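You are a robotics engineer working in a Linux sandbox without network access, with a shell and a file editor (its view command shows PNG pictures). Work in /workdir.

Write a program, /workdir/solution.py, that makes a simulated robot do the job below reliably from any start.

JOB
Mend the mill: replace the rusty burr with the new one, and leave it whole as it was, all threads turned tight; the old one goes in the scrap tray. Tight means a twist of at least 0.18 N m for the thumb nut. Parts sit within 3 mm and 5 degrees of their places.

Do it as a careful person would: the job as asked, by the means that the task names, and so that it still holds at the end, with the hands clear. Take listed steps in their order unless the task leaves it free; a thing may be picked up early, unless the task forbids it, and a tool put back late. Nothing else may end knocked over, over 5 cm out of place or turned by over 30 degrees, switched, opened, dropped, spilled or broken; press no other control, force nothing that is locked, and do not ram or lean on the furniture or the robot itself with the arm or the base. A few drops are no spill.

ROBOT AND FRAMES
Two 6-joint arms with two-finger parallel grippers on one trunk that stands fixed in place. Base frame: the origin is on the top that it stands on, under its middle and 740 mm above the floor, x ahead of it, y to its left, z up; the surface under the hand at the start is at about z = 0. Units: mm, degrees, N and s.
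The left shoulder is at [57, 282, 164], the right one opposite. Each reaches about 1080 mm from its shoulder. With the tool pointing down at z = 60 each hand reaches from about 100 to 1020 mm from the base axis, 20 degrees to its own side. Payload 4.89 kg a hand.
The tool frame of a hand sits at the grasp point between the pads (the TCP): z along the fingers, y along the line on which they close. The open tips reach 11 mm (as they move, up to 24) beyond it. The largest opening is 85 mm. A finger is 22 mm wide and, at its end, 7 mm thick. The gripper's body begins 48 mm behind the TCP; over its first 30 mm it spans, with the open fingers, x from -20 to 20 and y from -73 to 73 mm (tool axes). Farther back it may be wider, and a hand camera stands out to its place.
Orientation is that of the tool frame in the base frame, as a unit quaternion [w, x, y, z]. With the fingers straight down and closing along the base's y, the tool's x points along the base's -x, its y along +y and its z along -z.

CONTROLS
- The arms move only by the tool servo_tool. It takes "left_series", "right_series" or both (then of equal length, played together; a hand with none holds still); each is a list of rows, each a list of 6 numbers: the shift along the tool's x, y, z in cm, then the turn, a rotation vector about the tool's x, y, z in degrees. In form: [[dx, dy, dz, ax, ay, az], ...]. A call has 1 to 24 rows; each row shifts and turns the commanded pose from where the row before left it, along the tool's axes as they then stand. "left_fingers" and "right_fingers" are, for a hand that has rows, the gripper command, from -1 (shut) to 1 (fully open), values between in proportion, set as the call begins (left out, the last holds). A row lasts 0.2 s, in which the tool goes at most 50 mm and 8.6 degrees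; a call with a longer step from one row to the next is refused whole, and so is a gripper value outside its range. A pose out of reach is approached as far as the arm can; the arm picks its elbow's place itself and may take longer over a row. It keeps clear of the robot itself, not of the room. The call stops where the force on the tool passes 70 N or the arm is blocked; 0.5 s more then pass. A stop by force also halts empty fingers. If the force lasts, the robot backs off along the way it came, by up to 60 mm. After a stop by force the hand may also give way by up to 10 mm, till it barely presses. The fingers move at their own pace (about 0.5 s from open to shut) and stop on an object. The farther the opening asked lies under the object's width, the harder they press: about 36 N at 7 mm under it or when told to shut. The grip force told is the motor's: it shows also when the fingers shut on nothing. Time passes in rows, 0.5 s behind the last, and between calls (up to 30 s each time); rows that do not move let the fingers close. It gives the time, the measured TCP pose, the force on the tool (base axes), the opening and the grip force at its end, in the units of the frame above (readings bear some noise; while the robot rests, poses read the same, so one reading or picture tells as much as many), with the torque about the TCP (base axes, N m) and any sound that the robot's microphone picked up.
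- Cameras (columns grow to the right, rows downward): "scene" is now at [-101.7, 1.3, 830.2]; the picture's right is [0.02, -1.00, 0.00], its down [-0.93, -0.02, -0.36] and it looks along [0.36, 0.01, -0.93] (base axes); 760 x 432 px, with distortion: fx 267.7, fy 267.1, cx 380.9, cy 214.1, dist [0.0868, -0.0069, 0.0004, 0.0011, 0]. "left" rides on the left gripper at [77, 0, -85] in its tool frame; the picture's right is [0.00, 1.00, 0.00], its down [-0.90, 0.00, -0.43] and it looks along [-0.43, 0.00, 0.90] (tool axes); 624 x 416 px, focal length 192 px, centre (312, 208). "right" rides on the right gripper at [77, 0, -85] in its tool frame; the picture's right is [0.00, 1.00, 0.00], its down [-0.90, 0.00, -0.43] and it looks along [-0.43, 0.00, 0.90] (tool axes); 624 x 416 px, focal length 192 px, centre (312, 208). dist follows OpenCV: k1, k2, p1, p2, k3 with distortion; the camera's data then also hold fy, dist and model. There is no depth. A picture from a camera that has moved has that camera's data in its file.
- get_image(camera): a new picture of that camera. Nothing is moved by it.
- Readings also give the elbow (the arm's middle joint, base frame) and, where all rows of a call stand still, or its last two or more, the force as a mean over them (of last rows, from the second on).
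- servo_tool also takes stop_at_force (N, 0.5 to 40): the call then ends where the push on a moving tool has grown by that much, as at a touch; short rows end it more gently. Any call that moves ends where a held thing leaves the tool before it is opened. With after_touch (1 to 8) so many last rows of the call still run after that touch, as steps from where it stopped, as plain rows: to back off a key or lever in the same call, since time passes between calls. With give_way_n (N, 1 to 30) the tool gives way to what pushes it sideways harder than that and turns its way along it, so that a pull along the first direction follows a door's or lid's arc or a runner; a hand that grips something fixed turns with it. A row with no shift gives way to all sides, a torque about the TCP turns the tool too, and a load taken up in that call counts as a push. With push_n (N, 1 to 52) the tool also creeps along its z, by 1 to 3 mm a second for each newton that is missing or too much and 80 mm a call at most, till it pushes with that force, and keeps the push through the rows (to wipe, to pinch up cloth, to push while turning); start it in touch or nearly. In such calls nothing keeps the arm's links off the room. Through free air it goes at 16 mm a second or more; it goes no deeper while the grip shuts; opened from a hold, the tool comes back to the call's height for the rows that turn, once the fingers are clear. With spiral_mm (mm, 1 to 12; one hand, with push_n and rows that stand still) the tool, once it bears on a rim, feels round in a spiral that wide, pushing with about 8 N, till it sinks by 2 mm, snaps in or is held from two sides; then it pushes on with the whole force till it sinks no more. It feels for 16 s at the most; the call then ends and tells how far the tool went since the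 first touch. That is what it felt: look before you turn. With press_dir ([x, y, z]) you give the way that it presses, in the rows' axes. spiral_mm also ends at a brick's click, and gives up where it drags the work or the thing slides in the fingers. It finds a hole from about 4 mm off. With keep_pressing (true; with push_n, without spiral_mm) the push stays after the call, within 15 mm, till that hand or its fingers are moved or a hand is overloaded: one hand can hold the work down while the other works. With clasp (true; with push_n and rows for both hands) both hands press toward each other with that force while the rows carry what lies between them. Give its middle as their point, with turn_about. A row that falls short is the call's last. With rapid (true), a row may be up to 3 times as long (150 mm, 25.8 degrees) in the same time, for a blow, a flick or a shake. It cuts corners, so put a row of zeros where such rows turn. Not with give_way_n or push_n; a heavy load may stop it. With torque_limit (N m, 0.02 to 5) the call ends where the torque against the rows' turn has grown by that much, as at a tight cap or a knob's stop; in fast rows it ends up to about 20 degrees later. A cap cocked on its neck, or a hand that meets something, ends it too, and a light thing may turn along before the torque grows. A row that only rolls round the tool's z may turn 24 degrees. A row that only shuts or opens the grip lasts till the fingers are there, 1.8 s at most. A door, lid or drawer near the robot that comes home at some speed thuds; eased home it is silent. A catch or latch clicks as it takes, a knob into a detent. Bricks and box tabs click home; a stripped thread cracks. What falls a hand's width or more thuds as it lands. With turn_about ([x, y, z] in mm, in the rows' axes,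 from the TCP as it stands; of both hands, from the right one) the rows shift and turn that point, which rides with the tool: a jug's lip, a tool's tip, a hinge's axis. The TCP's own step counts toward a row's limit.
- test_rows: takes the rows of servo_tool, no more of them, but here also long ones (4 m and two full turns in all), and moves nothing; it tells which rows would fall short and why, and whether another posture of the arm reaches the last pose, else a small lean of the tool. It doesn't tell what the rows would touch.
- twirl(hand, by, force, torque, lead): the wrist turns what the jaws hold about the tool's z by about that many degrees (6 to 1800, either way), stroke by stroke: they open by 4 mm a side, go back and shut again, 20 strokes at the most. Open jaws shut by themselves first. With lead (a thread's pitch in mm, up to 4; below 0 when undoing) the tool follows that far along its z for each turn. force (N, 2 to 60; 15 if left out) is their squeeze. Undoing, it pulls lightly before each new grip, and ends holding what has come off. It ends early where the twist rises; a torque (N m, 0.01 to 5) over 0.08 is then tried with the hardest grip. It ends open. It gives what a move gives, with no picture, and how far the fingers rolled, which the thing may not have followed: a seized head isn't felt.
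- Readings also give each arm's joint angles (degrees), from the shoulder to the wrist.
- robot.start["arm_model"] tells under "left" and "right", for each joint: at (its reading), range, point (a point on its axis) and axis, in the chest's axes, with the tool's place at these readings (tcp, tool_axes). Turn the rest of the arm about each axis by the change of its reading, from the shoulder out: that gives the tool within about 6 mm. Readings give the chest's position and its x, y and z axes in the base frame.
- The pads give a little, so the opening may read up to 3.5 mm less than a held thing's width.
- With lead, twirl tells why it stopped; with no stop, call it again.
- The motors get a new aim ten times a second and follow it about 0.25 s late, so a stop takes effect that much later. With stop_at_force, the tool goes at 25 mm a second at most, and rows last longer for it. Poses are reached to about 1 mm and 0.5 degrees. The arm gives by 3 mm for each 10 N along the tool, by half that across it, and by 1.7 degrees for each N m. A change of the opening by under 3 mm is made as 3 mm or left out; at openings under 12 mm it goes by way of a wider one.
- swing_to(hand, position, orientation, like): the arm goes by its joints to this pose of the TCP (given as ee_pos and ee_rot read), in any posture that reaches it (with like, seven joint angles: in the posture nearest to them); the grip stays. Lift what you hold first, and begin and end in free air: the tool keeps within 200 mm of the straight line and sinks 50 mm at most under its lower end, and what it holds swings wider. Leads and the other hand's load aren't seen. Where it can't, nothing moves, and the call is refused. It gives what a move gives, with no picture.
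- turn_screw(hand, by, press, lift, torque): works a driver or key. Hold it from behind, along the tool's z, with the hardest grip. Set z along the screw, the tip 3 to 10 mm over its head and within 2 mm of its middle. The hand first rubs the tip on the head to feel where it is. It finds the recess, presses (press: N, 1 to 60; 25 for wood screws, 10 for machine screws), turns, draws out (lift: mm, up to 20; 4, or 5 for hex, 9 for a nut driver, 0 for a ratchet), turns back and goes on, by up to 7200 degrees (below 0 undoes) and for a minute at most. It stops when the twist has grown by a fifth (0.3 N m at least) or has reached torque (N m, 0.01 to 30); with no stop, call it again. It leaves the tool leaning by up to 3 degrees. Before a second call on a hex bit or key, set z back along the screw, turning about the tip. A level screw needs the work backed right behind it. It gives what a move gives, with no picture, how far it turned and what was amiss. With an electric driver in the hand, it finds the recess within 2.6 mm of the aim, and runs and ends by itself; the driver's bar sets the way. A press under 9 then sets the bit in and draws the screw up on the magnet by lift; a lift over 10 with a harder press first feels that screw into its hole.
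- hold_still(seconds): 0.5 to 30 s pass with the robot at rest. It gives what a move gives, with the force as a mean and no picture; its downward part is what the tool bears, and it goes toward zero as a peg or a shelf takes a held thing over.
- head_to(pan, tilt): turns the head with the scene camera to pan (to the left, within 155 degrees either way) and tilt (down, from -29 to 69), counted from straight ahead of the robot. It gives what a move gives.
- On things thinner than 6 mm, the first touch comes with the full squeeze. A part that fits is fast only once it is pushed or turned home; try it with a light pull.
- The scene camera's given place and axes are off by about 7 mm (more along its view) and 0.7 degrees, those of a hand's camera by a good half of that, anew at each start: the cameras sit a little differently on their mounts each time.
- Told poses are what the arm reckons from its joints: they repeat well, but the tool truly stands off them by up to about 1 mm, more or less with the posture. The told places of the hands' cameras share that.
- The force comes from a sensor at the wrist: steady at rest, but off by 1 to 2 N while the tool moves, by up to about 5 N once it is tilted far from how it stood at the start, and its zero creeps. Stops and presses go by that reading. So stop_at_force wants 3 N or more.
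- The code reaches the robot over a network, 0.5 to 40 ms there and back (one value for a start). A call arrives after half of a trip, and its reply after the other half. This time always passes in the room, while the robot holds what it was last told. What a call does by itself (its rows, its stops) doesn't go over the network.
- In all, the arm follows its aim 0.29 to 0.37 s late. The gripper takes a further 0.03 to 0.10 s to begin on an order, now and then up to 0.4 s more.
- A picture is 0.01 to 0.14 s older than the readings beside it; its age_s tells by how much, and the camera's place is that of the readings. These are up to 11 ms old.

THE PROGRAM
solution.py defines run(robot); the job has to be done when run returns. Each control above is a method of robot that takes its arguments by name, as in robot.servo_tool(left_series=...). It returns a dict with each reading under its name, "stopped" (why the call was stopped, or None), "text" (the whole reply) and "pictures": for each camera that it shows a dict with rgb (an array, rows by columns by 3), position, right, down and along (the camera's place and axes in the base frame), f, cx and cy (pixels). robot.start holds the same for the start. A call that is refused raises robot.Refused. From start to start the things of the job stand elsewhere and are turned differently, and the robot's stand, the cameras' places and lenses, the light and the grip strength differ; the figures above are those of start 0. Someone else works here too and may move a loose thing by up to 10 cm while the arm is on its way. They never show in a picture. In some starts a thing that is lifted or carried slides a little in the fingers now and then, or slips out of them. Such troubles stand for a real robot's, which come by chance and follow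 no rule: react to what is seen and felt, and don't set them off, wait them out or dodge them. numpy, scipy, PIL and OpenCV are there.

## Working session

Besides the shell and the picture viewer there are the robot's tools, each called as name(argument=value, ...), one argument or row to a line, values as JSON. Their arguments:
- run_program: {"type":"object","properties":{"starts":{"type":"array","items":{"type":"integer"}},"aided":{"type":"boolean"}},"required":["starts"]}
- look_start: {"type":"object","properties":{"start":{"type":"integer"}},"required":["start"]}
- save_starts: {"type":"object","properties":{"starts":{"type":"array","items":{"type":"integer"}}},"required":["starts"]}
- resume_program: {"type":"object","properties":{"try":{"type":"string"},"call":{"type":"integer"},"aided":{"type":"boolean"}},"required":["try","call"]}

Start 0 reads:
t: 0.0
left_ee_pos: [385.1, 277.7, 370.8]
left_ee_rot: [0.0, 0.0, 1.0, 0.0]
left_force: [0.0, 0.4, 0.0]
left_moment: [-0.06, 0.0, 0.0]
left_width: 85.3
left_grip_force: 0.0
left_joint angles: [1.4, -22.1, 0.0, 104.0, 81.9, 90.0, 1.4]
left_elbow: [-100.0, 417.3, 557.9]
right_ee_pos: [388.0, -15.9, 429.2]
right_ee_rot: [0.0, 0.0, 1.0, 0.0]
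right_force: [0.0, 0.0, 0.0]
right_moment: [0.01, 0.0, 0.0]
right_width: 85.3
right_grip_force: 0.1
right_joint angles: [36.0, 2.7, 0.0, 75.2, 77.8, 90.0, 36.0]
right_elbow: [72.1, -402.9, 589.0]
chest position: [-0.1, 0.1, 164.1]
chest axes: [[1.0, 0.0, 0.0], [0.0, 1.0, 0.0], [0.0, 0.0, 1.0]]
head pan, tilt: [1.3, 69.1]
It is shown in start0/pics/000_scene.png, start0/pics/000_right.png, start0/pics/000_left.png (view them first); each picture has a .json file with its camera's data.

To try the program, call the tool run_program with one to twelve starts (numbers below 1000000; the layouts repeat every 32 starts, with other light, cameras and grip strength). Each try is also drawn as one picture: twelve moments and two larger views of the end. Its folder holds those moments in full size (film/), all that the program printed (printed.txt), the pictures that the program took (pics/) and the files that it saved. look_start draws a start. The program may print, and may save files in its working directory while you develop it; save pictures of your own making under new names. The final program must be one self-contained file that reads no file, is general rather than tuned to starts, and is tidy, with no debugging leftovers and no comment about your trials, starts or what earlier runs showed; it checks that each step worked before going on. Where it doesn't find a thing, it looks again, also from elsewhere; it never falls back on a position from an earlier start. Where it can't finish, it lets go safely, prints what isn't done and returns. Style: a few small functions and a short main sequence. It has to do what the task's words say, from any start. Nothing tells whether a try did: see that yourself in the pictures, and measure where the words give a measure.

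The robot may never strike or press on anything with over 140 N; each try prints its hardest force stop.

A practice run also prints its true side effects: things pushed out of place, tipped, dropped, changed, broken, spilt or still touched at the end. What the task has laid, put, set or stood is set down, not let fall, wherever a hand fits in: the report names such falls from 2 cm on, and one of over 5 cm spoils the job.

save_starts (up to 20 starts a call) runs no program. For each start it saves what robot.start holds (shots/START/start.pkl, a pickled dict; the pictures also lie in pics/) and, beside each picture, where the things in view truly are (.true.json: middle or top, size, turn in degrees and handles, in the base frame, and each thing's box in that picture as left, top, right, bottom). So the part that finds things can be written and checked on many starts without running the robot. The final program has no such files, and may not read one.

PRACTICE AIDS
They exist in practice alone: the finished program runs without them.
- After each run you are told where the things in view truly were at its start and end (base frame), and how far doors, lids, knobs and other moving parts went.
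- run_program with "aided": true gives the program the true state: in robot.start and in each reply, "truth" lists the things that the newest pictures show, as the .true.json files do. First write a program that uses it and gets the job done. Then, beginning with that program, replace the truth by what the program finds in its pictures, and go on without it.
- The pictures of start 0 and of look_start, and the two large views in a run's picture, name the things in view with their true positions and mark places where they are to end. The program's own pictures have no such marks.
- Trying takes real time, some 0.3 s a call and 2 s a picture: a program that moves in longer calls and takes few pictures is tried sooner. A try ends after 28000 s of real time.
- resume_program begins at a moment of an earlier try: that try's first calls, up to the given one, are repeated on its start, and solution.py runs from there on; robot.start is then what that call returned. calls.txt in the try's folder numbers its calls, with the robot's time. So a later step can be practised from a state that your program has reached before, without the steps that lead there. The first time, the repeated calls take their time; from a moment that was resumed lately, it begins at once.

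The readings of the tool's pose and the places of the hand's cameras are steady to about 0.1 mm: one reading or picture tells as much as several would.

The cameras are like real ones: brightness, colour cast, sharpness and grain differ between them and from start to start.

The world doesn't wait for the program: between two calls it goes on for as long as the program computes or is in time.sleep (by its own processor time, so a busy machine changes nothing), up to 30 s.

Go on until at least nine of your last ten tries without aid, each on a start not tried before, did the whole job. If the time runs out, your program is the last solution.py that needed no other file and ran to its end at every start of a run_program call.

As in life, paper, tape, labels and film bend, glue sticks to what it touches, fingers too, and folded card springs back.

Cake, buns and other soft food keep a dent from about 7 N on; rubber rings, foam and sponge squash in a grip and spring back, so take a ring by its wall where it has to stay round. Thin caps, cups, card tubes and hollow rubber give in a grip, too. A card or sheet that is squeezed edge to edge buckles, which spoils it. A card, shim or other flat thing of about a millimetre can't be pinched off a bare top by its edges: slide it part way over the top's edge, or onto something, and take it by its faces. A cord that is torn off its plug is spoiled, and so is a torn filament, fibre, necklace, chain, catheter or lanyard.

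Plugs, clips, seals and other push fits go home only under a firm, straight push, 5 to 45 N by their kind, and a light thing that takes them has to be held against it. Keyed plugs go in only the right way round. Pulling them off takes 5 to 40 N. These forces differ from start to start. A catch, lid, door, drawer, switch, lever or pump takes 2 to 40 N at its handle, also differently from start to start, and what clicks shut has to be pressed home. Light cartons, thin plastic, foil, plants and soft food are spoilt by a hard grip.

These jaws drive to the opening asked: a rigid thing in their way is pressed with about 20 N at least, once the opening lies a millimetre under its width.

```bash
cd /workdir; ls -laR . | head -50; cat start0/pics/*.json
```

```text
.:
total 16
drwxr-xr-x  4 agent agent 4096 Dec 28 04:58 .
drwxr-xr-x 22 root  root  4096 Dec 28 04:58 ..
drwxr-xr-x  2 agent agent 4096 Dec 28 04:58 pics
drwxr-xr-x  3 agent agent 4096 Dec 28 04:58 start0

./pics:
total 8
drwxr-xr-x 2 agent agent 4096 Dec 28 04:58 .
drwxr-xr-x 4 agent agent 4096 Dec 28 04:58 ..

./start0:
total 12
drwxr-xr-x 3 agent agent 4096 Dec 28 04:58 .
drwxr-xr-x 4 agent agent 4096 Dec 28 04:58 ..
drwxr-xr-x 2 agent agent 4096 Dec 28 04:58 pics

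./start0/pics:
total 1228
drwxr-xr-x 2 agent agent   4096 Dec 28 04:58 .
drwxr-xr-x 3 agent agent   4096 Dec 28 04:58 ..
-rw-r--r-- 1 agent agent    193 Jan  1  1970 000_left.json
-rw-r--r-- 1 agent agent 316814 Jan  1  1970 000_left.png
-rw-r--r-- 1 agent agent    194 Jan  1  1970 000_right.json
-rw-r--r-- 1 agent agent 435144 Jan  1  1970 000_right.png
-rw-r--r-- 1 agent agent    272 Jan  1  1970 000_scene.json
-rw-r--r-- 1 agent agent 476374 Jan  1  1970 000_scene.png
{"position": [307.8, 278.8, 455.0], "right": [0.0011, 1.0, -0.0006], "down": [0.9024, -0.0008, 0.4308], "along": [0.4308, -0.001, -0.9024], "f": 192.4, "cx": 312.0, "cy": 208.0, "age_s": 0.053}{"position": [310.4, -15.8, 514.2], "right": [0.0014, 1.0, -0.0002], "down": [0.9022, -0.0012, 0.4313], "along": [0.4313, -0.0008, -0.9022], "f": 192.4, "cx": 312.0, "cy": 208.0, "age_s": 0.024}{"position": [-101.7, 1.3, 830.2], "right": [0.0221, -0.9998, 0.0], "down": [-0.9342, -0.0207, -0.3563], "along": [0.3562, 0.0079, -0.9344], "f": 267.7, "cx": 380.9, "cy": 214.1, "fy": 267.1, "dist": [0.0868, -0.0069, 0.0004, 0.0011, 0], "model": "radial", "age_s": 0.041}
```

View /workdir/start0/pics/000_scene.png

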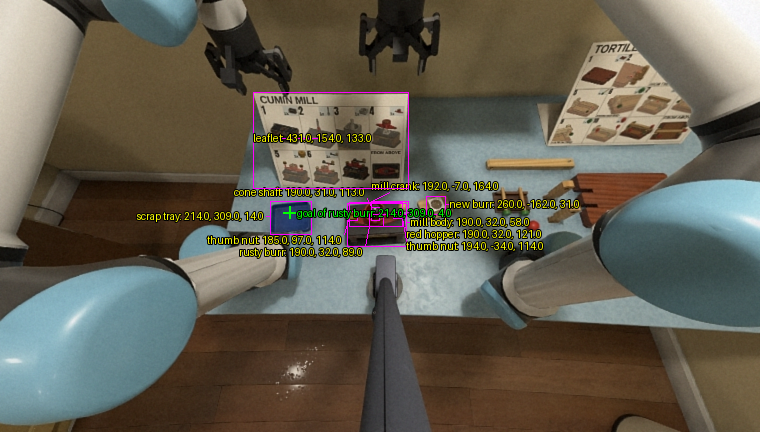

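View /workdir/start0/pics/000_right.png

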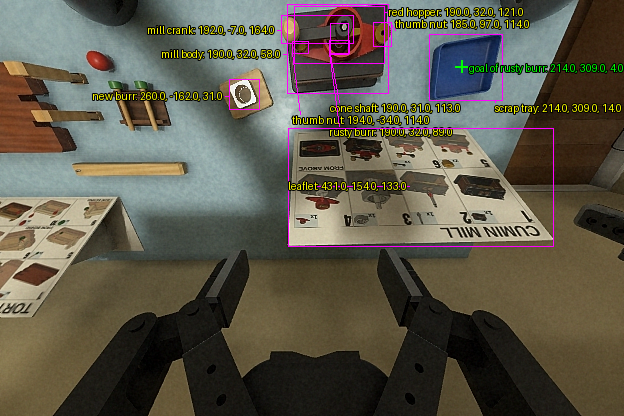

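View /workdir/start0/pics/000_left.png

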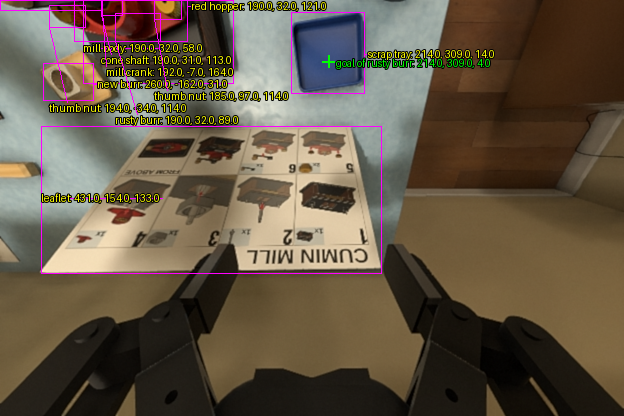

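save_starts(
  starts=[0,1,2,3,4,5,6,7,8,9,10,11,12,13,14,15],
)

```text
shots/0: start.pkl, pics/000_scene.true.json, pics/000_right.true.json, pics/000_left.true.json
shots/1: start.pkl, pics/000_scene.true.json, pics/000_right.true.json, pics/000_left.true.json
shots/2: start.pkl, pics/000_scene.true.json, pics/000_right.true.json, pics/000_left.true.json
shots/3: start.pkl, pics/000_scene.true.json, pics/000_right.true.json, pics/000_left.true.json
shots/4: start.pkl, pics/000_scene.true.json, pics/000_right.true.json, pics/000_left.true.json
shots/5: start.pkl, pics/000_scene.true.json, pics/000_right.true.json, pics/000_left.true.json
shots/6: start.pkl, pics/000_scene.true.json, pics/000_right.true.json, pics/000_left.true.json
shots/7: start.pkl, pics/000_scene.true.json, pics/000_right.true.json, pics/000_left.true.json
shots/8: start.pkl, pics/000_scene.true.json, pics/000_right.true.json, pics/000_left.true.json
shots/9: start.pkl, pics/000_scene.true.json, pics/000_right.true.json, pics/000_left.true.json
shots/10: start.pkl, pics/000_scene.true.json, pics/000_right.true.json, pics/000_left.true.json
shots/11: start.pkl, pics/000_scene.true.json, pics/000_right.true.json, pics/000_left.true.json
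shots/12: start.pkl, pics/000_scene.true.json, pics/000_right.true.json, pics/000_left.true.json
shots/13: start.pkl, pics/000_scene.true.json, pics/000_right.true.json, pics/000_left.true.json
shots/14: start.pkl, pics/000_scene.true.json, pics/000_right.true.json, pics/000_left.true.json
shots/15: start.pkl, pics/000_scene.true.json, pics/000_right.true.json, pics/000_left.true.json
```

look_start(
  start=1,
)

```text
t: 0.0
left_ee_pos: [397.2, 511.1, 352.1]
left_ee_rot: [0.001, 0.0, 1.0, 0.0]
left_force: [-0.2, 0.1, 0.0]
left_moment: [-0.02, -0.03, 0.0]
left_width: 85.2
left_grip_force: 0.1
left_joint angles: [-37.7, -23.2, 0.0, 107.4, 84.2, 90.0, -37.7]
left_elbow: [-68.1, 311.9, 554.9]
right_ee_pos: [387.9, -11.3, 432.1]
right_ee_rot: [-0.001, 0.0, 1.0, -0.001]
right_force: [-0.1, 0.0, 0.0]
right_moment: [0.01, -0.02, 0.0]
right_width: 85.2
right_grip_force: 0.0
right_joint angles: [36.4, 3.3, 0.0, 74.0, 77.2, 90.0, 36.4]
right_elbow: [76.1, -400.1, 588.1]
chest position: [-0.1, 0.1, 164.0]
chest axes: [[1.0, 0.0, 0.0], [0.0, 1.0, 0.0], [0.0, 0.0, 1.0]]
head pan, tilt: [12.3, 60.3]
pictures: runs/002_start1/pics/000_scene.png, runs/002_start1/pics/000_right.png, runs/002_start1/pics/000_left.png
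```

```bash
cd /workdir; ls shots/0 shots/0/pics; python3 -c "
import json
for c in ['scene']:
    d=json.load(open(f'shots/0/pics/000_{c}.true.json'))
    print(json.dumps(d,indent=0)[:6000].replace('\n',' '))
"; python3 -c "
import pickle
d=pickle.load(open('shots/0/start.pkl','rb'))
for k,v in d.items():
    if k!='pictures': print(k,repr(v)[:3000])
print(d['pictures']['scene'].keys())
"; nproc; free -g; python3 -V; pip list 2>/dev/null
```

```text
shots/0:
pics
start.pkl

shots/0/pics:
000_left.json
000_left.png
000_left.true.json
000_right.json
000_right.png
000_right.true.json
000_scene.json
000_scene.png
000_scene.true.json
{ "time_s": 0.0, "things": [ { "name": "mill body", "centre": [ 190.0, 32.0, 58.0 ], "size": [ 190.0, 120.0, 115.0 ], "yaw": -86.0, "tilt": 0, "foot_top_z": [ 0.0, 115.0 ], "box": [ 347, 203, 406, 246 ] }, { "name": "new burr", "centre": [ 260.0, -162.0, 31.0 ], "size": [ 46.0, 46.0, 22.0 ], "yaw": -71.0, "tilt": 0, "foot_top_z": [ 20.0, 42.0 ], "box": [ 426, 196, 445, 214 ] }, { "name": "cone shaft", "centre": [ 190.0, 31.0, 113.0 ], "size": [ 26.0, 26.0, 99.0 ], "yaw": -86.0, "tilt": 1, "foot_top_z": [ 63.0, 162.0 ], "box": [ 371, 207, 379, 220 ] }, { "name": "red hopper", "centre": [ 190.0, 32.0, 121.0 ], "size": [ 156.0, 60.0, 42.0 ], "yaw": -86.0, "tilt": 0, "foot_top_z": [ 100.0, 142.0 ], "box": [ 349, 202, 402, 226 ] }, { "name": "mill crank", "centre": [ 192.0, -7.0, 164.0 ], "size": [ 99.0, 24.0, 36.0 ], "yaw": -86.0, "tilt": 3, "foot_top_z": [ 143.0, 184.0 ], "box": [ 371, 201, 408, 214 ] }, { "name": "thumb nut", "centre": [ 185.0, 97.0, 114.0 ], "size": [ 26.0, 26.0, 20.0 ], "yaw": -86.0, "tilt": 0, "foot_top_z": [ 104.0, 124.0 ], "box": [ 348, 211, 357, 220 ] }, { "name": "thumb nut", "centre": [ 194.0, -34.0, 114.0 ], "size": [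 26.0, 26.0, 20.0 ], "yaw": -86.0, "tilt": 0, "foot_top_z": [ 104.0, 124.0 ], "box": [ 393, 212, 402, 218 ] }, { "name": "rusty burr", "centre": [ 190.0, 32.0, 89.0 ], "size": [ 46.0, 46.0, 22.0 ], "yaw": -86.0, "tilt": 0, "foot_top_z": [ 78.0, 100.0 ], "box": [ 369, 214, 383, 226 ] }, { "name": "scrap tray", "top": [ 214.0, 309.0, 4.0 ], "size": [ 114.0, 94.0 ], "yaw": -82.0 }, { "name": "leaflet", "centre": [ 431.0, 154.0, 133.0 ], "size": [ 420.0, 193.0, 265.0 ], "yaw": -89.0, "tilt": 0, "foot_top_z": [ 0.0, 265.0 ], "box": [ 253, 92, 408, 188 ] }, { "name": "scrap tray", "centre": [ 214.0, 309.0, 14.0 ], "size": [ 120.0, 100.0, 28.0 ], "yaw": -82.0, "tilt": 0, "foot_top_z": [ 0.0, 28.0 ], "box": [ 270, 201, 311, 234 ] } ] }
stopped None
text 't: 0.0\nleft_ee_pos: [385.1, 277.7, 370.8]\nleft_ee_rot: [0.0, 0.0, 1.0, 0.0]\nleft_force: [0.0, 0.4, 0.0]\nleft_moment: [-0.06, 0.0, 0.0]\nleft_width: 85.3\nleft_grip_force: 0.0\nleft_joint angles: [1.4, -22.1, 0.0, 104.0, 81.9, 90.0, 1.4]\nleft_elbow: [-100.0, 417.3, 557.9]\nright_ee_pos: [388.0, -15.9, 429.2]\nright_ee_rot: [0.0, 0.0, 1.0, 0.0]\nright_force: [0.0, 0.0, 0.0]\nright_moment: [0.01, 0.0, 0.0]\nright_width: 85.3\nright_grip_force: 0.1\nright_joint angles: [36.0, 2.7, 0.0, 75.2, 77.8, 90.0, 36.0]\nright_elbow: [72.1, -402.9, 589.0]\nchest position: [-0.1, 0.1, 164.1]\nchest axes: [[1.0, 0.0, 0.0], [0.0, 1.0, 0.0], [0.0, 0.0, 1.0]]\nhead pan, tilt: [1.3, 69.1]'
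t 0.0
left_ee_pos [385.1, 277.7, 370.8]
left_ee_rot [0.0, 0.0, 1.0, 0.0]
left_force [0.0, 0.4, 0.0]
left_moment [-0.06, 0.0, 0.0]
left_width 85.3
left_grip_force 0.0
left_joint angles [1.4, -22.1, 0.0, 104.0, 81.9, 90.0, 1.4]
left_elbow [-100.0, 417.3, 557.9]
right_ee_pos [388.0, -15.9, 429.2]
right_ee_rot [0.0, 0.0, 1.0, 0.0]
right_force [0.0, 0.0, 0.0]
right_moment [0.01, 0.0, 0.0]
right_width 85.3
right_grip_force 0.1
right_joint angles [36.0, 2.7, 0.0, 75.2, 77.8, 90.0, 36.0]
right_elbow [72.1, -402.9, 589.0]
chest position [-0.1, 0.1, 164.1]
chest axes [[1.0, 0.0, 0.0], [0.0, 1.0, 0.0], [0.0, 0.0, 1.0]]
head pan, tilt [1.3, 69.1]
arm_model {'left': {'at': [1.42, -22.06, 0.01, 104.02, 81.94, 89.99, 1.43], 'range': [[-170.0, 170.0], [-95.0, 112.0], [0.0, 0.0], [2.0, 164.0], [-66.0, 273.0], [-170.0, 170.0], [-175.0, 175.0]], 'point': [[60.0, 420.0, 0.0], [56.6, 282.0, 0.0], [56.6, 282.0, 0.0], [-99.7, 417.0, 393.9], [288.3, 407.3, 448.8], [285.1, 280.4, 448.8], [385.1, 277.9, 348.7]], 'axis': [[0.0, 0.0, -1.0], [0.0248, 0.9997, 0.0], [0.0, 0.0, 0.0], [0.0248, 0.9997, 0.0], [-0.0248, -0.9997, 0.0], [0.9997, -0.0248, -0.0002], [0.0002, 0.0003, 1.0]], 'slides': [False, False, False, False, False, False, False], 'tcp': [385.0, 277.8, 206.7], 'tool_axes': [[-1.0, -0.0001, 0.0002], [-0.0001, 1.0, -0.0003], [-0.0002, -0.0003, -1.0]]}, 'right': {'at': [36.01, 2.66, 0.0, 75.16, 77.82, 90.01, 36.02], 'range': [[-170.0, 170.0], [-95.0, 112.0], [0.0, 0.0], [2.0, 164.0], [-66.0, 273.0], [-170.0, 170.0], [-175.0, 175.0]], 'point': [[60.0, -420.0, 0.0], [-21.1, -308.4, 0.0], [-21.1, -308.4, 0.0], [71.9, -402.7, 424.6], [381.8, -177.4, 507.3], [307.1, -74.7, 507.3], [388.0, -15.9, 407.3]], 'axis': [[0.0, 0.0, 1.0], [-0.588, 0.8089, 0.0], [0.0, 0.0, 0.0], [-0.588, 0.8089, 0.0], [0.588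, -0.8089, 0.0], [-0.8089, -0.588, 0.0], [0.0001, -0.0001, -1.0]], 'slides': [False, False, False, False, False, False, False], 'tcp': [388.0, -15.9, 265.2], 'tool_axes': [[-1.0, 0.0001, -0.0001], [0.0001, 1.0, -0.0001], [0.0001, -0.0001, -1.0]]}}
dict_keys(['position', 'right', 'down', 'along', 'f', 'cx', 'cy', 'fy', 'dist', 'model', 'age_s', 'rgb'])
2
               total        used        free      shared  buff/cache   available
Mem:               3           0           3           0           0           3
Swap:              0           0           0
Python 3.13.15
```

View /workdir/runs/002_start1/pics/000_scene.png

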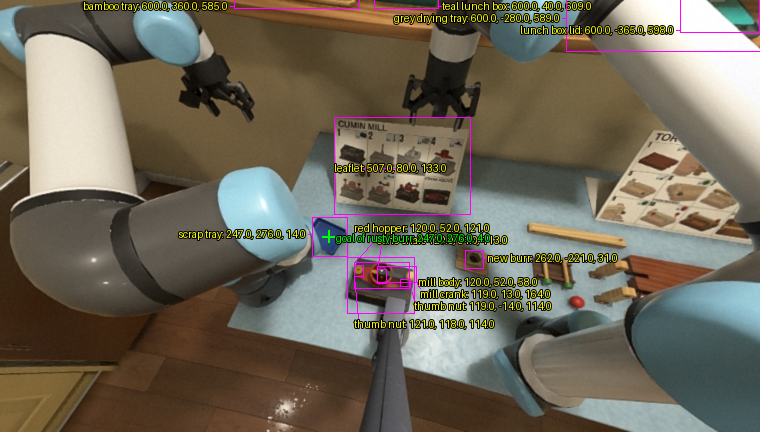

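save_starts(
  starts=[16,17,18,19,20,21,22,23,24,25,26,27,28,29,30,31],
)

```text
shots/16: start.pkl, pics/000_scene.true.json, pics/000_right.true.json, pics/000_left.true.json
shots/17: start.pkl, pics/000_scene.true.json, pics/000_right.true.json, pics/000_left.true.json
shots/18: start.pkl, pics/000_scene.true.json, pics/000_right.true.json, pics/000_left.true.json
shots/19: start.pkl, pics/000_scene.true.json, pics/000_right.true.json, pics/000_left.true.json
shots/20: start.pkl, pics/000_scene.true.json, pics/000_right.true.json, pics/000_left.true.json
shots/21: start.pkl, pics/000_scene.true.json, pics/000_right.true.json, pics/000_left.true.json
shots/22: start.pkl, pics/000_scene.true.json, pics/000_right.true.json, pics/000_left.true.json
shots/23: start.pkl, pics/000_scene.true.json, pics/000_right.true.json, pics/000_left.true.json
shots/24: start.pkl, pics/000_scene.true.json, pics/000_right.true.json, pics/000_left.true.json
shots/25: start.pkl, pics/000_scene.true.json, pics/000_right.true.json, pics/000_left.true.json
shots/26: start.pkl, pics/000_scene.true.json, pics/000_right.true.json, pics/000_left.true.json
shots/27: start.pkl, pics/000_scene.true.json, pics/000_right.true.json, pics/000_left.true.json
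shots/28: start.pkl, pics/000_scene.true.json, pics/000_right.true.json, pics/000_left.true.json
shots/29: start.pkl, pics/000_scene.true.json, pics/000_right.true.json, pics/000_left.true.json
shots/30: start.pkl, pics/000_scene.true.json, pics/000_right.true.json, pics/000_left.true.json
shots/31: start.pkl, pics/000_scene.true.json, pics/000_right.true.json, pics/000_left.true.json
```

```bash
cd /workdir; cat > dump.py <<'E'
import json,pickle,os
for s in range(32):
    if not os.path.exists(f'shots/{s}'): continue
    T={}
    for c in ['scene','left','right']:
        d=json.load(open(f'shots/{s}/pics/000_{c}.true.json'))
        for t in d['things']:
            if 'centre' in t: T[(t['name'],tuple(t['centre']))]=t
    st=pickle.load(open(f'shots/{s}/start.pkl','rb'))
    print(s,'L',st['left_ee_pos'],'R',st['right_ee_pos'],st['head pan, tilt'], st['pictures']['scene']['position'])
    for k,t in sorted(T.items()):
        print('    ',t['name'],t['centre'],t['size'],t['yaw'],t['tilt'])
E
python3 dump.py | head -150; python3 -c "import cv2,scipy,numpy;print(cv2.__version__,scipy.__version__,numpy.__version__)"; python3 -c "import matplotlib"; python3 -c "import sklearn"; python3 -c "import torch"
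```

```text
0 L [385.1, 277.7, 370.8] R [388.0, -15.9, 429.2] [1.3, 69.1] [-101.7    1.3  830.2]
     cone shaft [190.0, 31.0, 113.0] [26.0, 26.0, 99.0] -86.0 1
     leaflet [431.0, 154.0, 133.0] [420.0, 193.0, 265.0] -89.0 0
     mill body [190.0, 32.0, 58.0] [190.0, 120.0, 115.0] -86.0 0
     mill crank [192.0, -7.0, 164.0] [99.0, 24.0, 36.0] -86.0 3
     new burr [260.0, -162.0, 31.0] [46.0, 46.0, 22.0] -71.0 0
     red hopper [190.0, 32.0, 121.0] [156.0, 60.0, 42.0] -86.0 0
     rusty burr [190.0, 32.0, 89.0] [46.0, 46.0, 22.0] -86.0 0
     scrap tray [214.0, 309.0, 14.0] [120.0, 100.0, 28.0] -82.0 0
     thumb nut [185.0, 97.0, 114.0] [26.0, 26.0, 20.0] -86.0 0
     thumb nut [194.0, -34.0, 114.0] [26.0, 26.0, 20.0] -86.0 0
1 L [397.2, 511.1, 352.1] R [387.9, -11.3, 432.1] [12.3, 60.3] [-91.2  14.9 840.2]
     bamboo tray [600.0, 360.0, 585.0] [230.0, 350.0, 10.0] 0.0 0
     cone shaft [120.0, 51.0, 113.0] [26.0, 26.0, 99.0] -91.0 1
     grey drying tray [600.0, -280.0, 589.0] [270.0, 350.0, 18.0] 0.0 0
     leaflet [507.0, 80.0, 133.0] [420.0, 193.0, 265.0] -85.0 0
     lunch box lid [600.0, -365.0, 598.0] [232.0, 162.0, 27.0] 0.0 0
     mill body [120.0, 52.0, 58.0] [190.0, 120.0, 115.0] -91.0 0
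     mill crank [119.0, 13.0, 164.0] [99.0, 24.0, 36.0] -91.0 3
     new burr [262.0, -221.0, 31.0] [46.0, 46.0, 22.0] -94.0 0
     red hopper [120.0, 52.0, 121.0] [156.0, 60.0, 42.0] -91.0 0
     rusty burr [120.0, 52.0, 89.0] [46.0, 46.0, 22.0] -91.0 0
     scrap tray [247.0, 276.0, 14.0] [120.0, 100.0, 28.0] -105.0 0
     teal lunch box [600.0, 40.0, 609.0] [228.0, 158.0, 58.0] -90.0 0
     thumb nut [119.0, -14.0, 114.0] [26.0, 26.0, 20.0] -91.0 0
     thumb nut [121.0, 118.0, 114.0] [26.0, 26.0, 20.0] -91.0 0
2 L [371.5, 420.8, 374.8] R [388.1, -14.7, 390.7] [26.1, 67.6] [-105.6   26.6  831.9]
     cone shaft [237.0, 72.0, 113.0] [26.0, 26.0, 99.0] -81.0 1
     leaflet [477.0, 166.0, 133.0] [420.0, 193.0, 265.0] -103.0 0
     maple block [257.0, -125.0, 10.0] [100.0, 75.0, 20.0] -105.0 0
     mill body [237.0, 72.0, 58.0] [190.0, 120.0, 115.0] -81.0 0
     mill crank [243.0, 33.0, 164.0] [99.0, 24.0, 36.0] -81.0 3
     new burr [257.0, -125.0, 31.0] [46.0, 46.0, 22.0] -105.0 0
     red hopper [237.0, 72.0, 121.0] [156.0, 60.0, 42.0] -81.0 0
     rusty burr [237.0, 72.0, 89.0] [46.0, 46.0, 22.0] -81.0 0
     scrap tray [219.0, 310.0, 14.0] [120.0, 100.0, 28.0] -87.0 0
     thumb nut [227.0, 137.0, 114.0] [26.0, 26.0, 20.0] -81.0 0
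     thumb nut [247.0, 7.0, 114.0] [26.0, 26.0, 20.0] -81.0 0
3 L [356.7, 432.5, 332.1] R [386.0, 38.6, 431.9] [10.6, 67.7] [-100.6   11.1  831.6]
     cone shaft [210.0, 70.0, 113.0] [26.0, 26.0, 99.0] -139.0 1
     leaflet [524.0, 202.0, 133.0] [420.0, 193.0, 265.0] -74.0 0
     mill body [210.0, 70.0, 58.0] [190.0, 120.0, 115.0] -139.0 0
     mill crank [180.0, 45.0, 164.0] [99.0, 24.0, 36.0] -139.0 3
     new burr [255.0, -170.0, 31.0] [46.0, 46.0, 22.0] -67.0 0
     red hopper [210.0, 70.0, 121.0] [156.0, 60.0, 42.0] -139.0 0
     rusty burr [210.0, 70.0, 89.0] [46.0, 46.0, 22.0] -139.0 0
     scrap tray [265.0, 308.0, 14.0] [120.0, 100.0, 28.0] -72.0 0
     thumb nut [160.0, 27.0, 114.0] [26.0, 26.0, 20.0] -139.0 0
     thumb nut [260.0, 113.0, 114.0] [26.0, 26.0, 20.0] -139.0 0
4 L [352.3, 318.3, 365.7] R [381.9, -68.5, 423.1] [15.7, 68.2] [-102.6   16.2  831.1]
     cone shaft [210.0, 40.0, 113.0] [26.0, 26.0, 99.0] -76.0 1
     leaflet [468.0, 158.0, 133.0] [420.0, 193.0, 265.0] -83.0 0
     mill body [210.0, 41.0, 58.0] [190.0, 120.0, 115.0] -76.0 0
     mill crank [219.0, 3.0, 164.0] [99.0, 24.0, 36.0] -76.0 3
     new burr [232.0, -178.0, 31.0] [46.0, 46.0, 22.0] -113.0 0
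     red hopper [210.0, 41.0, 121.0] [156.0, 60.0, 42.0] -76.0 0
     rusty burr [210.0, 41.0, 89.0] [46.0, 46.0, 22.0] -76.0 0
     scrap tray [259.0, 241.0, 14.0] [120.0, 100.0, 28.0] 178.0 0
     thumb nut [194.0, 105.0, 114.0] [26.0, 26.0, 20.0] -76.0 0
     thumb nut [226.0, -23.0, 114.0] [26.0, 26.0, 20.0] -76.0 0
5 L [353.2, 317.2, 429.5] R [388.0, -22.3, 432.6] [16.4, 69.2] [-104.2   16.5  830.1]
     cone shaft [189.0, 51.0, 113.0] [26.0, 26.0, 99.0] -114.0 1
     leaflet [482.0, 79.0, 133.0] [420.0, 193.0, 265.0] -108.0 0
     mill body [189.0, 51.0, 58.0] [190.0, 120.0, 115.0] -114.0 0
     mill crank [173.0, 15.0, 164.0] [99.0, 24.0, 36.0] -114.0 3
     new burr [215.0, -133.0, 31.0] [46.0, 46.0, 22.0] -89.0 0
     red hopper [189.0, 51.0, 121.0] [156.0, 60.0, 42.0] -114.0 0
     rusty burr [189.0, 51.0, 89.0] [46.0, 46.0, 22.0] -114.0 0
     scrap tray [214.0, 286.0, 14.0] [120.0, 100.0, 28.0] -64.0 0
     thumb nut [162.0, -9.0, 114.0] [26.0, 26.0, 20.0] -114.0 0
     thumb nut [215.0, 111.0, 114.0] [26.0, 26.0, 20.0] -114.0 0
6 L [397.6, 469.1, 403.6] R [382.1, 68.1, 433.5] [24.1, 65.7] [-102.3   25.8  833.9]
     cone shaft [202.0, 131.0, 113.0] [26.0, 26.0, 99.0] -90.0 1
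     leaflet [444.0, 200.0, 133.0] [420.0, 193.0, 265.0] -90.0 0
     mill body [202.0, 131.0, 58.0] [190.0, 120.0, 115.0] -90.0 0
     mill crank [202.0, 92.0, 164.0] [99.0, 24.0, 36.0] -90.0 3
     new burr [193.0, -76.0, 31.0] [46.0, 46.0, 22.0] -92.0 0
     red hopper [202.0, 131.0, 121.0] [156.0, 60.0, 42.0] -90.0 0
     rusty burr [202.0, 131.0, 89.0] [46.0, 46.0, 22.0] -90.0 0
     scrap tray [257.0, 336.0, 14.0] [120.0, 100.0, 28.0] 85.0 0
     thumb nut [202.0, 65.0, 114.0] [26.0, 26.0, 20.0] -90.0 0
     thumb nut [202.0, 197.0, 114.0] [26.0, 26.0, 20.0] -90.0 0
7 L [367.3, 424.1, 388.3] R [388.5, 6.6, 380.4] [8.8, 69.6] [-103.1    8.8  829.6]
     cone shaft [152.0, 44.0, 113.0] [26.0, 26.0, 99.0] -103.0 1
     leaflet [469.0, 111.0, 133.0] [420.0, 193.0, 265.0] -97.0 0
     maple block [276.0, -167.0, 10.0] [100.0, 75.0, 20.0] -85.0 0
     mill body [152.0, 44.0, 58.0] [190.0, 120.0, 115.0] -104.0 0
     mill crank [143.0, 6.0, 164.0] [99.0, 24.0, 36.0] -104.0 3
     new burr [276.0, -167.0, 31.0] [46.0, 46.0, 22.0] -85.0 0
     red hopper [152.0, 44.0, 121.0] [156.0, 60.0, 42.0] -104.0 0
     rusty burr [152.0, 44.0, 89.0] [46.0, 46.0, 22.0] -104.0 0
     scrap tray [228.0, 319.0, 14.0] [120.0, 100.0, 28.0] -58.0 0
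     thumb nut [137.0, -20.0, 114.0] [26.0, 26.0, 20.0] -104.0 0
     thumb nut [167.0, 108.0, 114.0] [26.0, 26.0, 20.0] -104.0 0
8 L [404.6, 588.3, 397.4] R [386.3, 34.6, 416.5] [27.9, 63.9] [-102.    30.7  835.8]
     cone shaft [272.0, 157.0, 113.0] [26.0, 26.0, 99.0] -91.0 1
     leaflet [491.0, 116.0, 133.0] [420.0, 193.0, 265.0] -96.0 0
     mill body [272.0, 157.0, 58.0] [190.0, 120.0, 115.0] -91.0 0
     mill crank [272.0, 118.0, 164.0] [99.0, 24.0, 36.0] -91.0 3
     new burr [202.0, -129.0, 31.0] [46.0, 46.0, 22.0] -103.0 0
     red hopper [272.0, 157.0, 121.0] [156.0, 60.0, 42.0] -91.0 0
     rusty burr [272.0, 157.0, 89.0] [46.0, 46.0, 22.0] -91.0 0
     thumb nut [271.0, 91.0, 114.0] [26.0, 26.0, 20.0] -91.0 0
     thumb nut [274.0, 223.0, 114.0] [26.0, 26.0, 20.0] -91.0 0
9 L [393.4, 514.5, 338.6] R [381.8, 67.2, 413.3] [0.3, 61.0] [-9.060e+01  4.000e-01  8.392e+02]
     cone shaft [182.0, 84.0, 113.0] [26.0, 26.0, 99.0] -116.0 1
     grey drying tray [600.0, -230.0, 589.0] [270.0, 350.0, 18.0] 0.0 0
     leaflet [446.0, 75.0, 133.0] [420.0, 193.0, 265.0] -96.0 0
     mill body [182.0, 84.0, 58.0] [190.0, 120.0, 115.0] -116.0 0
     mill crank [165.0, 49.0, 164.0] [99.0, 24.0, 36.0] -116.0 3
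     new burr [231.0, -142.0, 31.0] [46.0, 46.0, 22.0] -100.0 0
     red hopper [182.0, 84.0, 121.0] [156.0, 60.0, 42.0] -116.0 0
     rusty burr [182.0, 84.0, 89.0] [46.0, 46.0, 22.0] -116.0 0
     scrap tray [207.0, 295.0, 14.0] [120.0, 100.0, 28.0] -112.0 0
     thumb nut [153.0, 25.0, 114.0] [26.0, 26.0, 20.0] -116.0 0
     thumb nut [211.0, 144.0, 114.0] [26.0, 26.0, 20.0] -116.0 0
10 L [395.2, 475.1, 355.0] R [387.8, 5.8, 432.9] [3.5, 69.4] [-102.2    3.5  829.9]
     cone shaft [184.0, 80.0, 113.0] [26.0, 26.0, 99.0] -78.0 1
     leaflet [435.0, -21.0, 133.0] [420.0, 193.0, 265.0] -98.0 0
     mill body [184.0, 81.0, 58.0] [190.0, 120.0, 115.0] -78.0 0
     mill crank [192.0, 42.0, 164.0] [99.0, 24.0, 36.0] -78.0 3
     new burr [225.0, -129.0, 31.0] [46.0, 46.0, 22.0] -115.0 0
     red hopper [184.0, 81.0, 121.0] [156.0, 60.0, 42.0] -78.0 0
     rusty burr [184.0, 81.0, 89.0] [46.0, 46.0, 22.0] -78.0 0
     scrap tray [232.0, 285.0, 14.0] [120.0, 100.0, 28.0] -83.0 0
     thumb nut [170.0, 145.0, 114.0] [26.0, 26.0, 20.0] -78.0 0
     thumb nut [198.0, 16.0, 114.0] [26.0, 26.0, 20.0] -78.0 0
11 L [307.6, 237.3, 383.9] R [512.8, -282.1, 168.0] [13.7, 66.2] [-99.3  14.9 833.2]
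     cone shaft [170.0, 30.0, 113.0] [26.0, 26.0, 99.0] -108.0 1
     grey drying tray [550.0, -280.0, 589.0] [270.0, 350.0, 18.0] 0.0 0
     hinge pin [232.0, -493.0, 21.0] [22.0, 22.0, 99.0] -90.0 90
     hinge pin [232.0, -437.0, 21.0] [22.0, 22.0, 99.0] -90.0 90
     leaflet [440.0, 85.0, 133.0] [420.0, 193.0, 265.0] -79.0 0
     mill body [170.0, 30.0, 58.0] [190.0, 120.0, 115.0] -108.0 0
     mill crank [158.0, -7.0, 164.0] [99.0, 24.0, 36.0] -108.0 3
     new burr [141.0, -170.0, 31.0] [46.0, 46.0, 22.0] -110.0 0
     pin rest [235.0, -465.0, 11.0] [110.0, 75.0, 22.0] -90.0 0
     press lever [375.0, -541.0, 19.0] [281.0, 30.0, 38.0] -90.0 0
     red hopper [170.0, 30.0, 121.0] [156.0, 60.0, 42.0] -108.0 0
     rusty burr [170.0, 30.0, 89.0] [46.0, 46.0, 22.0] -108.0 0
     scrap tray [169.0, 251.0, 14.0] [120.0, 100.0, 28.0] -89.0 0
     thumb nut [149.0, -33.0, 114.0] [26.0, 26.0, 20.0] -108.0 0
     thumb nut [191.0, 93.0, 114.0] [26.0, 26.0, 20.0] -108.0 0
12 L [403.1, 250.9, 375.2] R [378.2, -86.6, 328.8] [12.1, 59.2] [-89.8  15.  841.5]
     cone shaft [268.0, 43.0, 113.0] [26.0, 26.0, 99.0] -81.0 1
     grey drying tray [600.0, -230.0, 589.0] [270.0, 350.0, 18.0] 0.0 0
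     hinge pin [282.0, -387.0, 21.0] [22.0, 22.0, 99.0] -90.0 90
     leaflet [503.0, 160.0, 133.0] [420.0, 193.0, 265.0] -104.0 0
     long divider [600.0, -152.0, 607.0] [221.0, 7.0, 46.0] 0.0 0
     lunch box lid [600.0, -315.0, 598.0] [232.0, 162.0, 27.0] 0.0 0
4.12.0 1.16.1 2.3.5Traceback (most recent call last):
  File "/workdir/dump.py", line 12, in <module>
    print('    ',t['name'],t['centre'],t['size'],t['yaw'],t['tilt'])
    ~~~~~^^^^^^^^^^^^^^^^^^^^^^^^^^^^^^^^^^^^^^^^^^^^^^^^^^^^^^^^^^^
BrokenPipeError: [Errno 32] Broken pipe
Traceback (most recent call last):
  File "<string>", line 1, in <module>
    import matplotlib
ModuleNotFoundError: No module named 'matplotlib'
Traceback (most recent call last):
  File "<string>", line 1, in <module>
    import sklearn
ModuleNotFoundError: No module named 'sklearn'
Traceback (most recent call last):
  File "<string>", line 1, in <module>
    import torch
ModuleNotFoundError: No module named 'torch'
```

```bash
cd /workdir; cat > dump.py <<'E'
import json,pickle,os
for s in range(32):
    if not os.path.exists(f'shots/{s}'): continue
    T={}
    for c in ['scene','left','right']:
        d=json.load(open(f'shots/{s}/pics/000_{c}.true.json'))
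        for t in d['things']:
            if 'centre' in t: T[t['name']]=t
    st=pickle.load(open(f'shots/{s}/start.pkl','rb'))
    f=lambda n: (f"{T[n]['centre'][0]:4.0f},{T[n]['centre'][1]:4.0f},{T[n]['yaw']:4.0f}" if n in T else '      -       ')
    print(f'{s:2d}','mill',f('mill body'),'crk',T['mill crank']['yaw'] if 'mill crank' in T else None,'new',f('new burr'),'tray',f('scrap tray'),'leaf',f('leaflet'),'L',[round(x) for x in st['left_ee_pos']],'R',[round(x) for x in st['right_ee_pos']], T['mill body']['size'],T['new burr']['size'])
E
python3 dump.py
python3 - <<'E'
from PIL import Image
ims=[Image.open(f'/workdir/shots/{s}/pics/000_scene.png') for s in range(12)]
W=Image.new('RGB',(3*640,4*364))
for i,im in enumerate(ims): W.paste(im.resize((640,364)),((i%3)*640,(i//3)*364))
W.save('/workdir/pics/m0.png')
E
```

```text
 0 mill  190,  32, -86 crk -86.0 new  260,-162, -71 tray  214, 309, -82 leaf  431, 154, -89 L [385, 278, 371] R [388, -16, 429] [190.0, 120.0, 115.0] [46.0, 46.0, 22.0]
 1 mill  120,  52, -91 crk -91.0 new  262,-221, -94 tray  247, 276,-105 leaf  507,  80, -85 L [397, 511, 352] R [388, -11, 432] [190.0, 120.0, 115.0] [46.0, 46.0, 22.0]
 2 mill  237,  72, -81 crk -81.0 new  257,-125,-105 tray  219, 310, -87 leaf  477, 166,-103 L [372, 421, 375] R [388, -15, 391] [190.0, 120.0, 115.0] [46.0, 46.0, 22.0]
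 3 mill  210,  70,-139 crk -139.0 new  255,-170, -67 tray  265, 308, -72 leaf  524, 202, -74 L [357, 432, 332] R [386, 39, 432] [190.0, 120.0, 115.0] [46.0, 46.0, 22.0]
 4 mill  210,  41, -76 crk -76.0 new  232,-178,-113 tray  259, 241, 178 leaf  468, 158, -83 L [352, 318, 366] R [382, -68, 423] [190.0, 120.0, 115.0] [46.0, 46.0, 22.0]
 5 mill  189,  51,-114 crk -114.0 new  215,-133, -89 tray  214, 286, -64 leaf  482,  79,-108 L [353, 317, 430] R [388, -22, 433] [190.0, 120.0, 115.0] [46.0, 46.0, 22.0]
 6 mill  202, 131, -90 crk -90.0 new  193, -76, -92 tray  257, 336,  85 leaf  444, 200, -90 L [398, 469, 404] R [382, 68, 434] [190.0, 120.0, 115.0] [46.0, 46.0, 22.0]
 7 mill  152,  44,-104 crk -104.0 new  276,-167, -85 tray  228, 319, -58 leaf  469, 111, -97 L [367, 424, 388] R [388, 7, 380] [190.0, 120.0, 115.0] [46.0, 46.0, 22.0]
 8 mill  272, 157, -91 crk -91.0 new  202,-129,-103 tray       -        leaf  491, 116, -96 L [405, 588, 397] R [386, 35, 416] [190.0, 120.0, 115.0] [46.0, 46.0, 22.0]
 9 mill  182,  84,-116 crk -116.0 new  231,-142,-100 tray  207, 295,-112 leaf  446,  75, -96 L [393, 514, 339] R [382, 67, 413] [190.0, 120.0, 115.0] [46.0, 46.0, 22.0]
10 mill  184,  81, -78 crk -78.0 new  225,-129,-115 tray  232, 285, -83 leaf  435, -21, -98 L [395, 475, 355] R [388, 6, 433] [190.0, 120.0, 115.0] [46.0, 46.0, 22.0]
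11 mill  170,  30,-108 crk -108.0 new  141,-170,-110 tray  169, 251, -89 leaf  440,  85, -79 L [308, 237, 384] R [513, -282, 168] [190.0, 120.0, 115.0] [46.0, 46.0, 22.0]
12 mill  268,  43, -81 crk -81.0 new  285,-165, -93 tray  251, 299,-108 leaf  503, 160,-104 L [403, 251, 375] R [378, -87, 329] [190.0, 120.0, 115.0] [46.0, 46.0, 22.0]
13 mill  170,  39, -73 crk -73.0 new  208,-198, -74 tray  189, 244, -71 leaf  445, 142, -72 L [338, 333, 415] R [381, -76, 512] [190.0, 120.0, 115.0] [46.0, 46.0, 22.0]
14 mill  258,  77, -84 crk -84.0 new  237,-152,-117 tray       -        leaf  479,  30, -89 L [358, 311, 432] R [388, 3, 411] [190.0, 120.0, 115.0] [46.0, 46.0, 22.0]
15 mill  274,  66, -94 crk -94.0 new  233,-152, -72 tray       -        leaf       -        L [402, 392, 417] R [387, -28, 383] [190.0, 120.0, 115.0] [46.0, 46.0, 22.0]
16 mill  169, 148,-109 crk -109.0 new  227,-122, -74 tray  229, 366, -76 leaf  499, 138, -83 L [393, 515, 353] R [381, 75, 395] [190.0, 120.0, 115.0] [46.0, 46.0, 22.0]
17 mill  223,  47, -79 crk -79.0 new  283,-177,-112 tray       -        leaf  495,  30, -99 L [370, 297, 337] R [382, -70, 348] [190.0, 120.0, 115.0] [46.0, 46.0, 22.0]
18 mill  208,   7, -65 crk -65.0 new  282,-211, -73 tray  288, 236,-110 leaf  498, 114, -86 L [406, 246, 416] R [362, -142, 363] [190.0, 120.0, 115.0] [46.0, 46.0, 22.0]
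19 mill  181, 202,-106 crk -106.0 new  190, -38, -84 tray  239, 403, -78 leaf  424, 177, -93 L [215, 323, 413] R [388, 13, 432] [190.0, 120.0, 115.0] [46.0, 46.0, 22.0]
20 mill  138,  86, -82 crk -82.0 new  199,-154,-110 tray  207, 303,-108 leaf  420,  42, -89 L [347, 524, 334] R [388, 10, 432] [190.0, 120.0, 115.0] [46.0, 46.0, 22.0]
21 mill  140,  88, -77 crk -77.0 new  197,-124,-109 tray       -        leaf  387, -12, -91 L [384, 514, 388] R [385, 52, 383] [190.0, 120.0, 115.0] [46.0, 46.0, 22.0]
22 mill  175,  51, -76 crk -76.0 new  202,-154,-115 tray  245, 276,-102 leaf  474,  17, -83 L [360, 309, 377] R [385, -51, 405] [190.0, 120.0, 115.0] [46.0, 46.0, 22.0]
23 mill  250,  30,-101 crk -101.0 new  196,-198,-100 tray  192, 250, -81 leaf  456, -18, -93 L [407, 244, 354] R [371, -116, 354] [190.0, 120.0, 115.0] [46.0, 46.0, 22.0]
24 mill  169,  30, -94 crk -94.0 new  266,-175, -56 tray  266, 222, -93 leaf  493,  44, -84 L [373, 293, 354] R [377, -95, 353] [190.0, 120.0, 115.0] [46.0, 46.0, 22.0]
25 mill  214, 100,-107 crk -107.0 new  286, -82,-107 tray       -        leaf  486,  85, -87 L [401, 618, 416] R [388, 24, 429] [190.0, 120.0, 115.0] [46.0, 46.0, 22.0]
26 mill  213,  59, -88 crk -88.0 new  213,-164,-111 tray  222, 303, -76 leaf  460,  95, -84 L [373, 419, 347] R [389, -3, 426] [190.0, 120.0, 115.0] [46.0, 46.0, 22.0]
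27 mill  149,  51, -93 crk -93.0 new  270,-161, -76 tray  248, 234,  -2 leaf  480,  97,-104 L [401, 393, 385] R [388, -8, 432] [190.0, 120.0, 115.0] [46.0, 46.0, 22.0]
28 mill  132,  38, -96 crk -96.0 new  184,-141, -76 tray       -        leaf       -        L [378, 288, 424] R [386, -48, 398] [190.0, 120.0, 115.0] [46.0, 46.0, 22.0]
29 mill  241, 102, -99 crk -99.0 new  189,-120, -88 tray  271, 318, -81 leaf  500, 166, -92 L [404, 506, 353] R [385, 48, 432] [190.0, 120.0, 115.0] [46.0, 46.0, 22.0]
30 mill  179,  52,-106 crk -106.0 new  241,-172, -71 tray  235, 299, -76 leaf  477,  58, -70 L [359, 311, 394] R [388, -20, 432] [190.0, 120.0, 115.0] [46.0, 46.0, 22.0]
31 mill  184,  95, -81 crk -81.0 new  231, -99, -98 tray       -        leaf  510, 151, -84 L [364, 536, 425] R [386, 47, 432] [190.0, 120.0, 115.0] [46.0, 46.0, 22.0]
```

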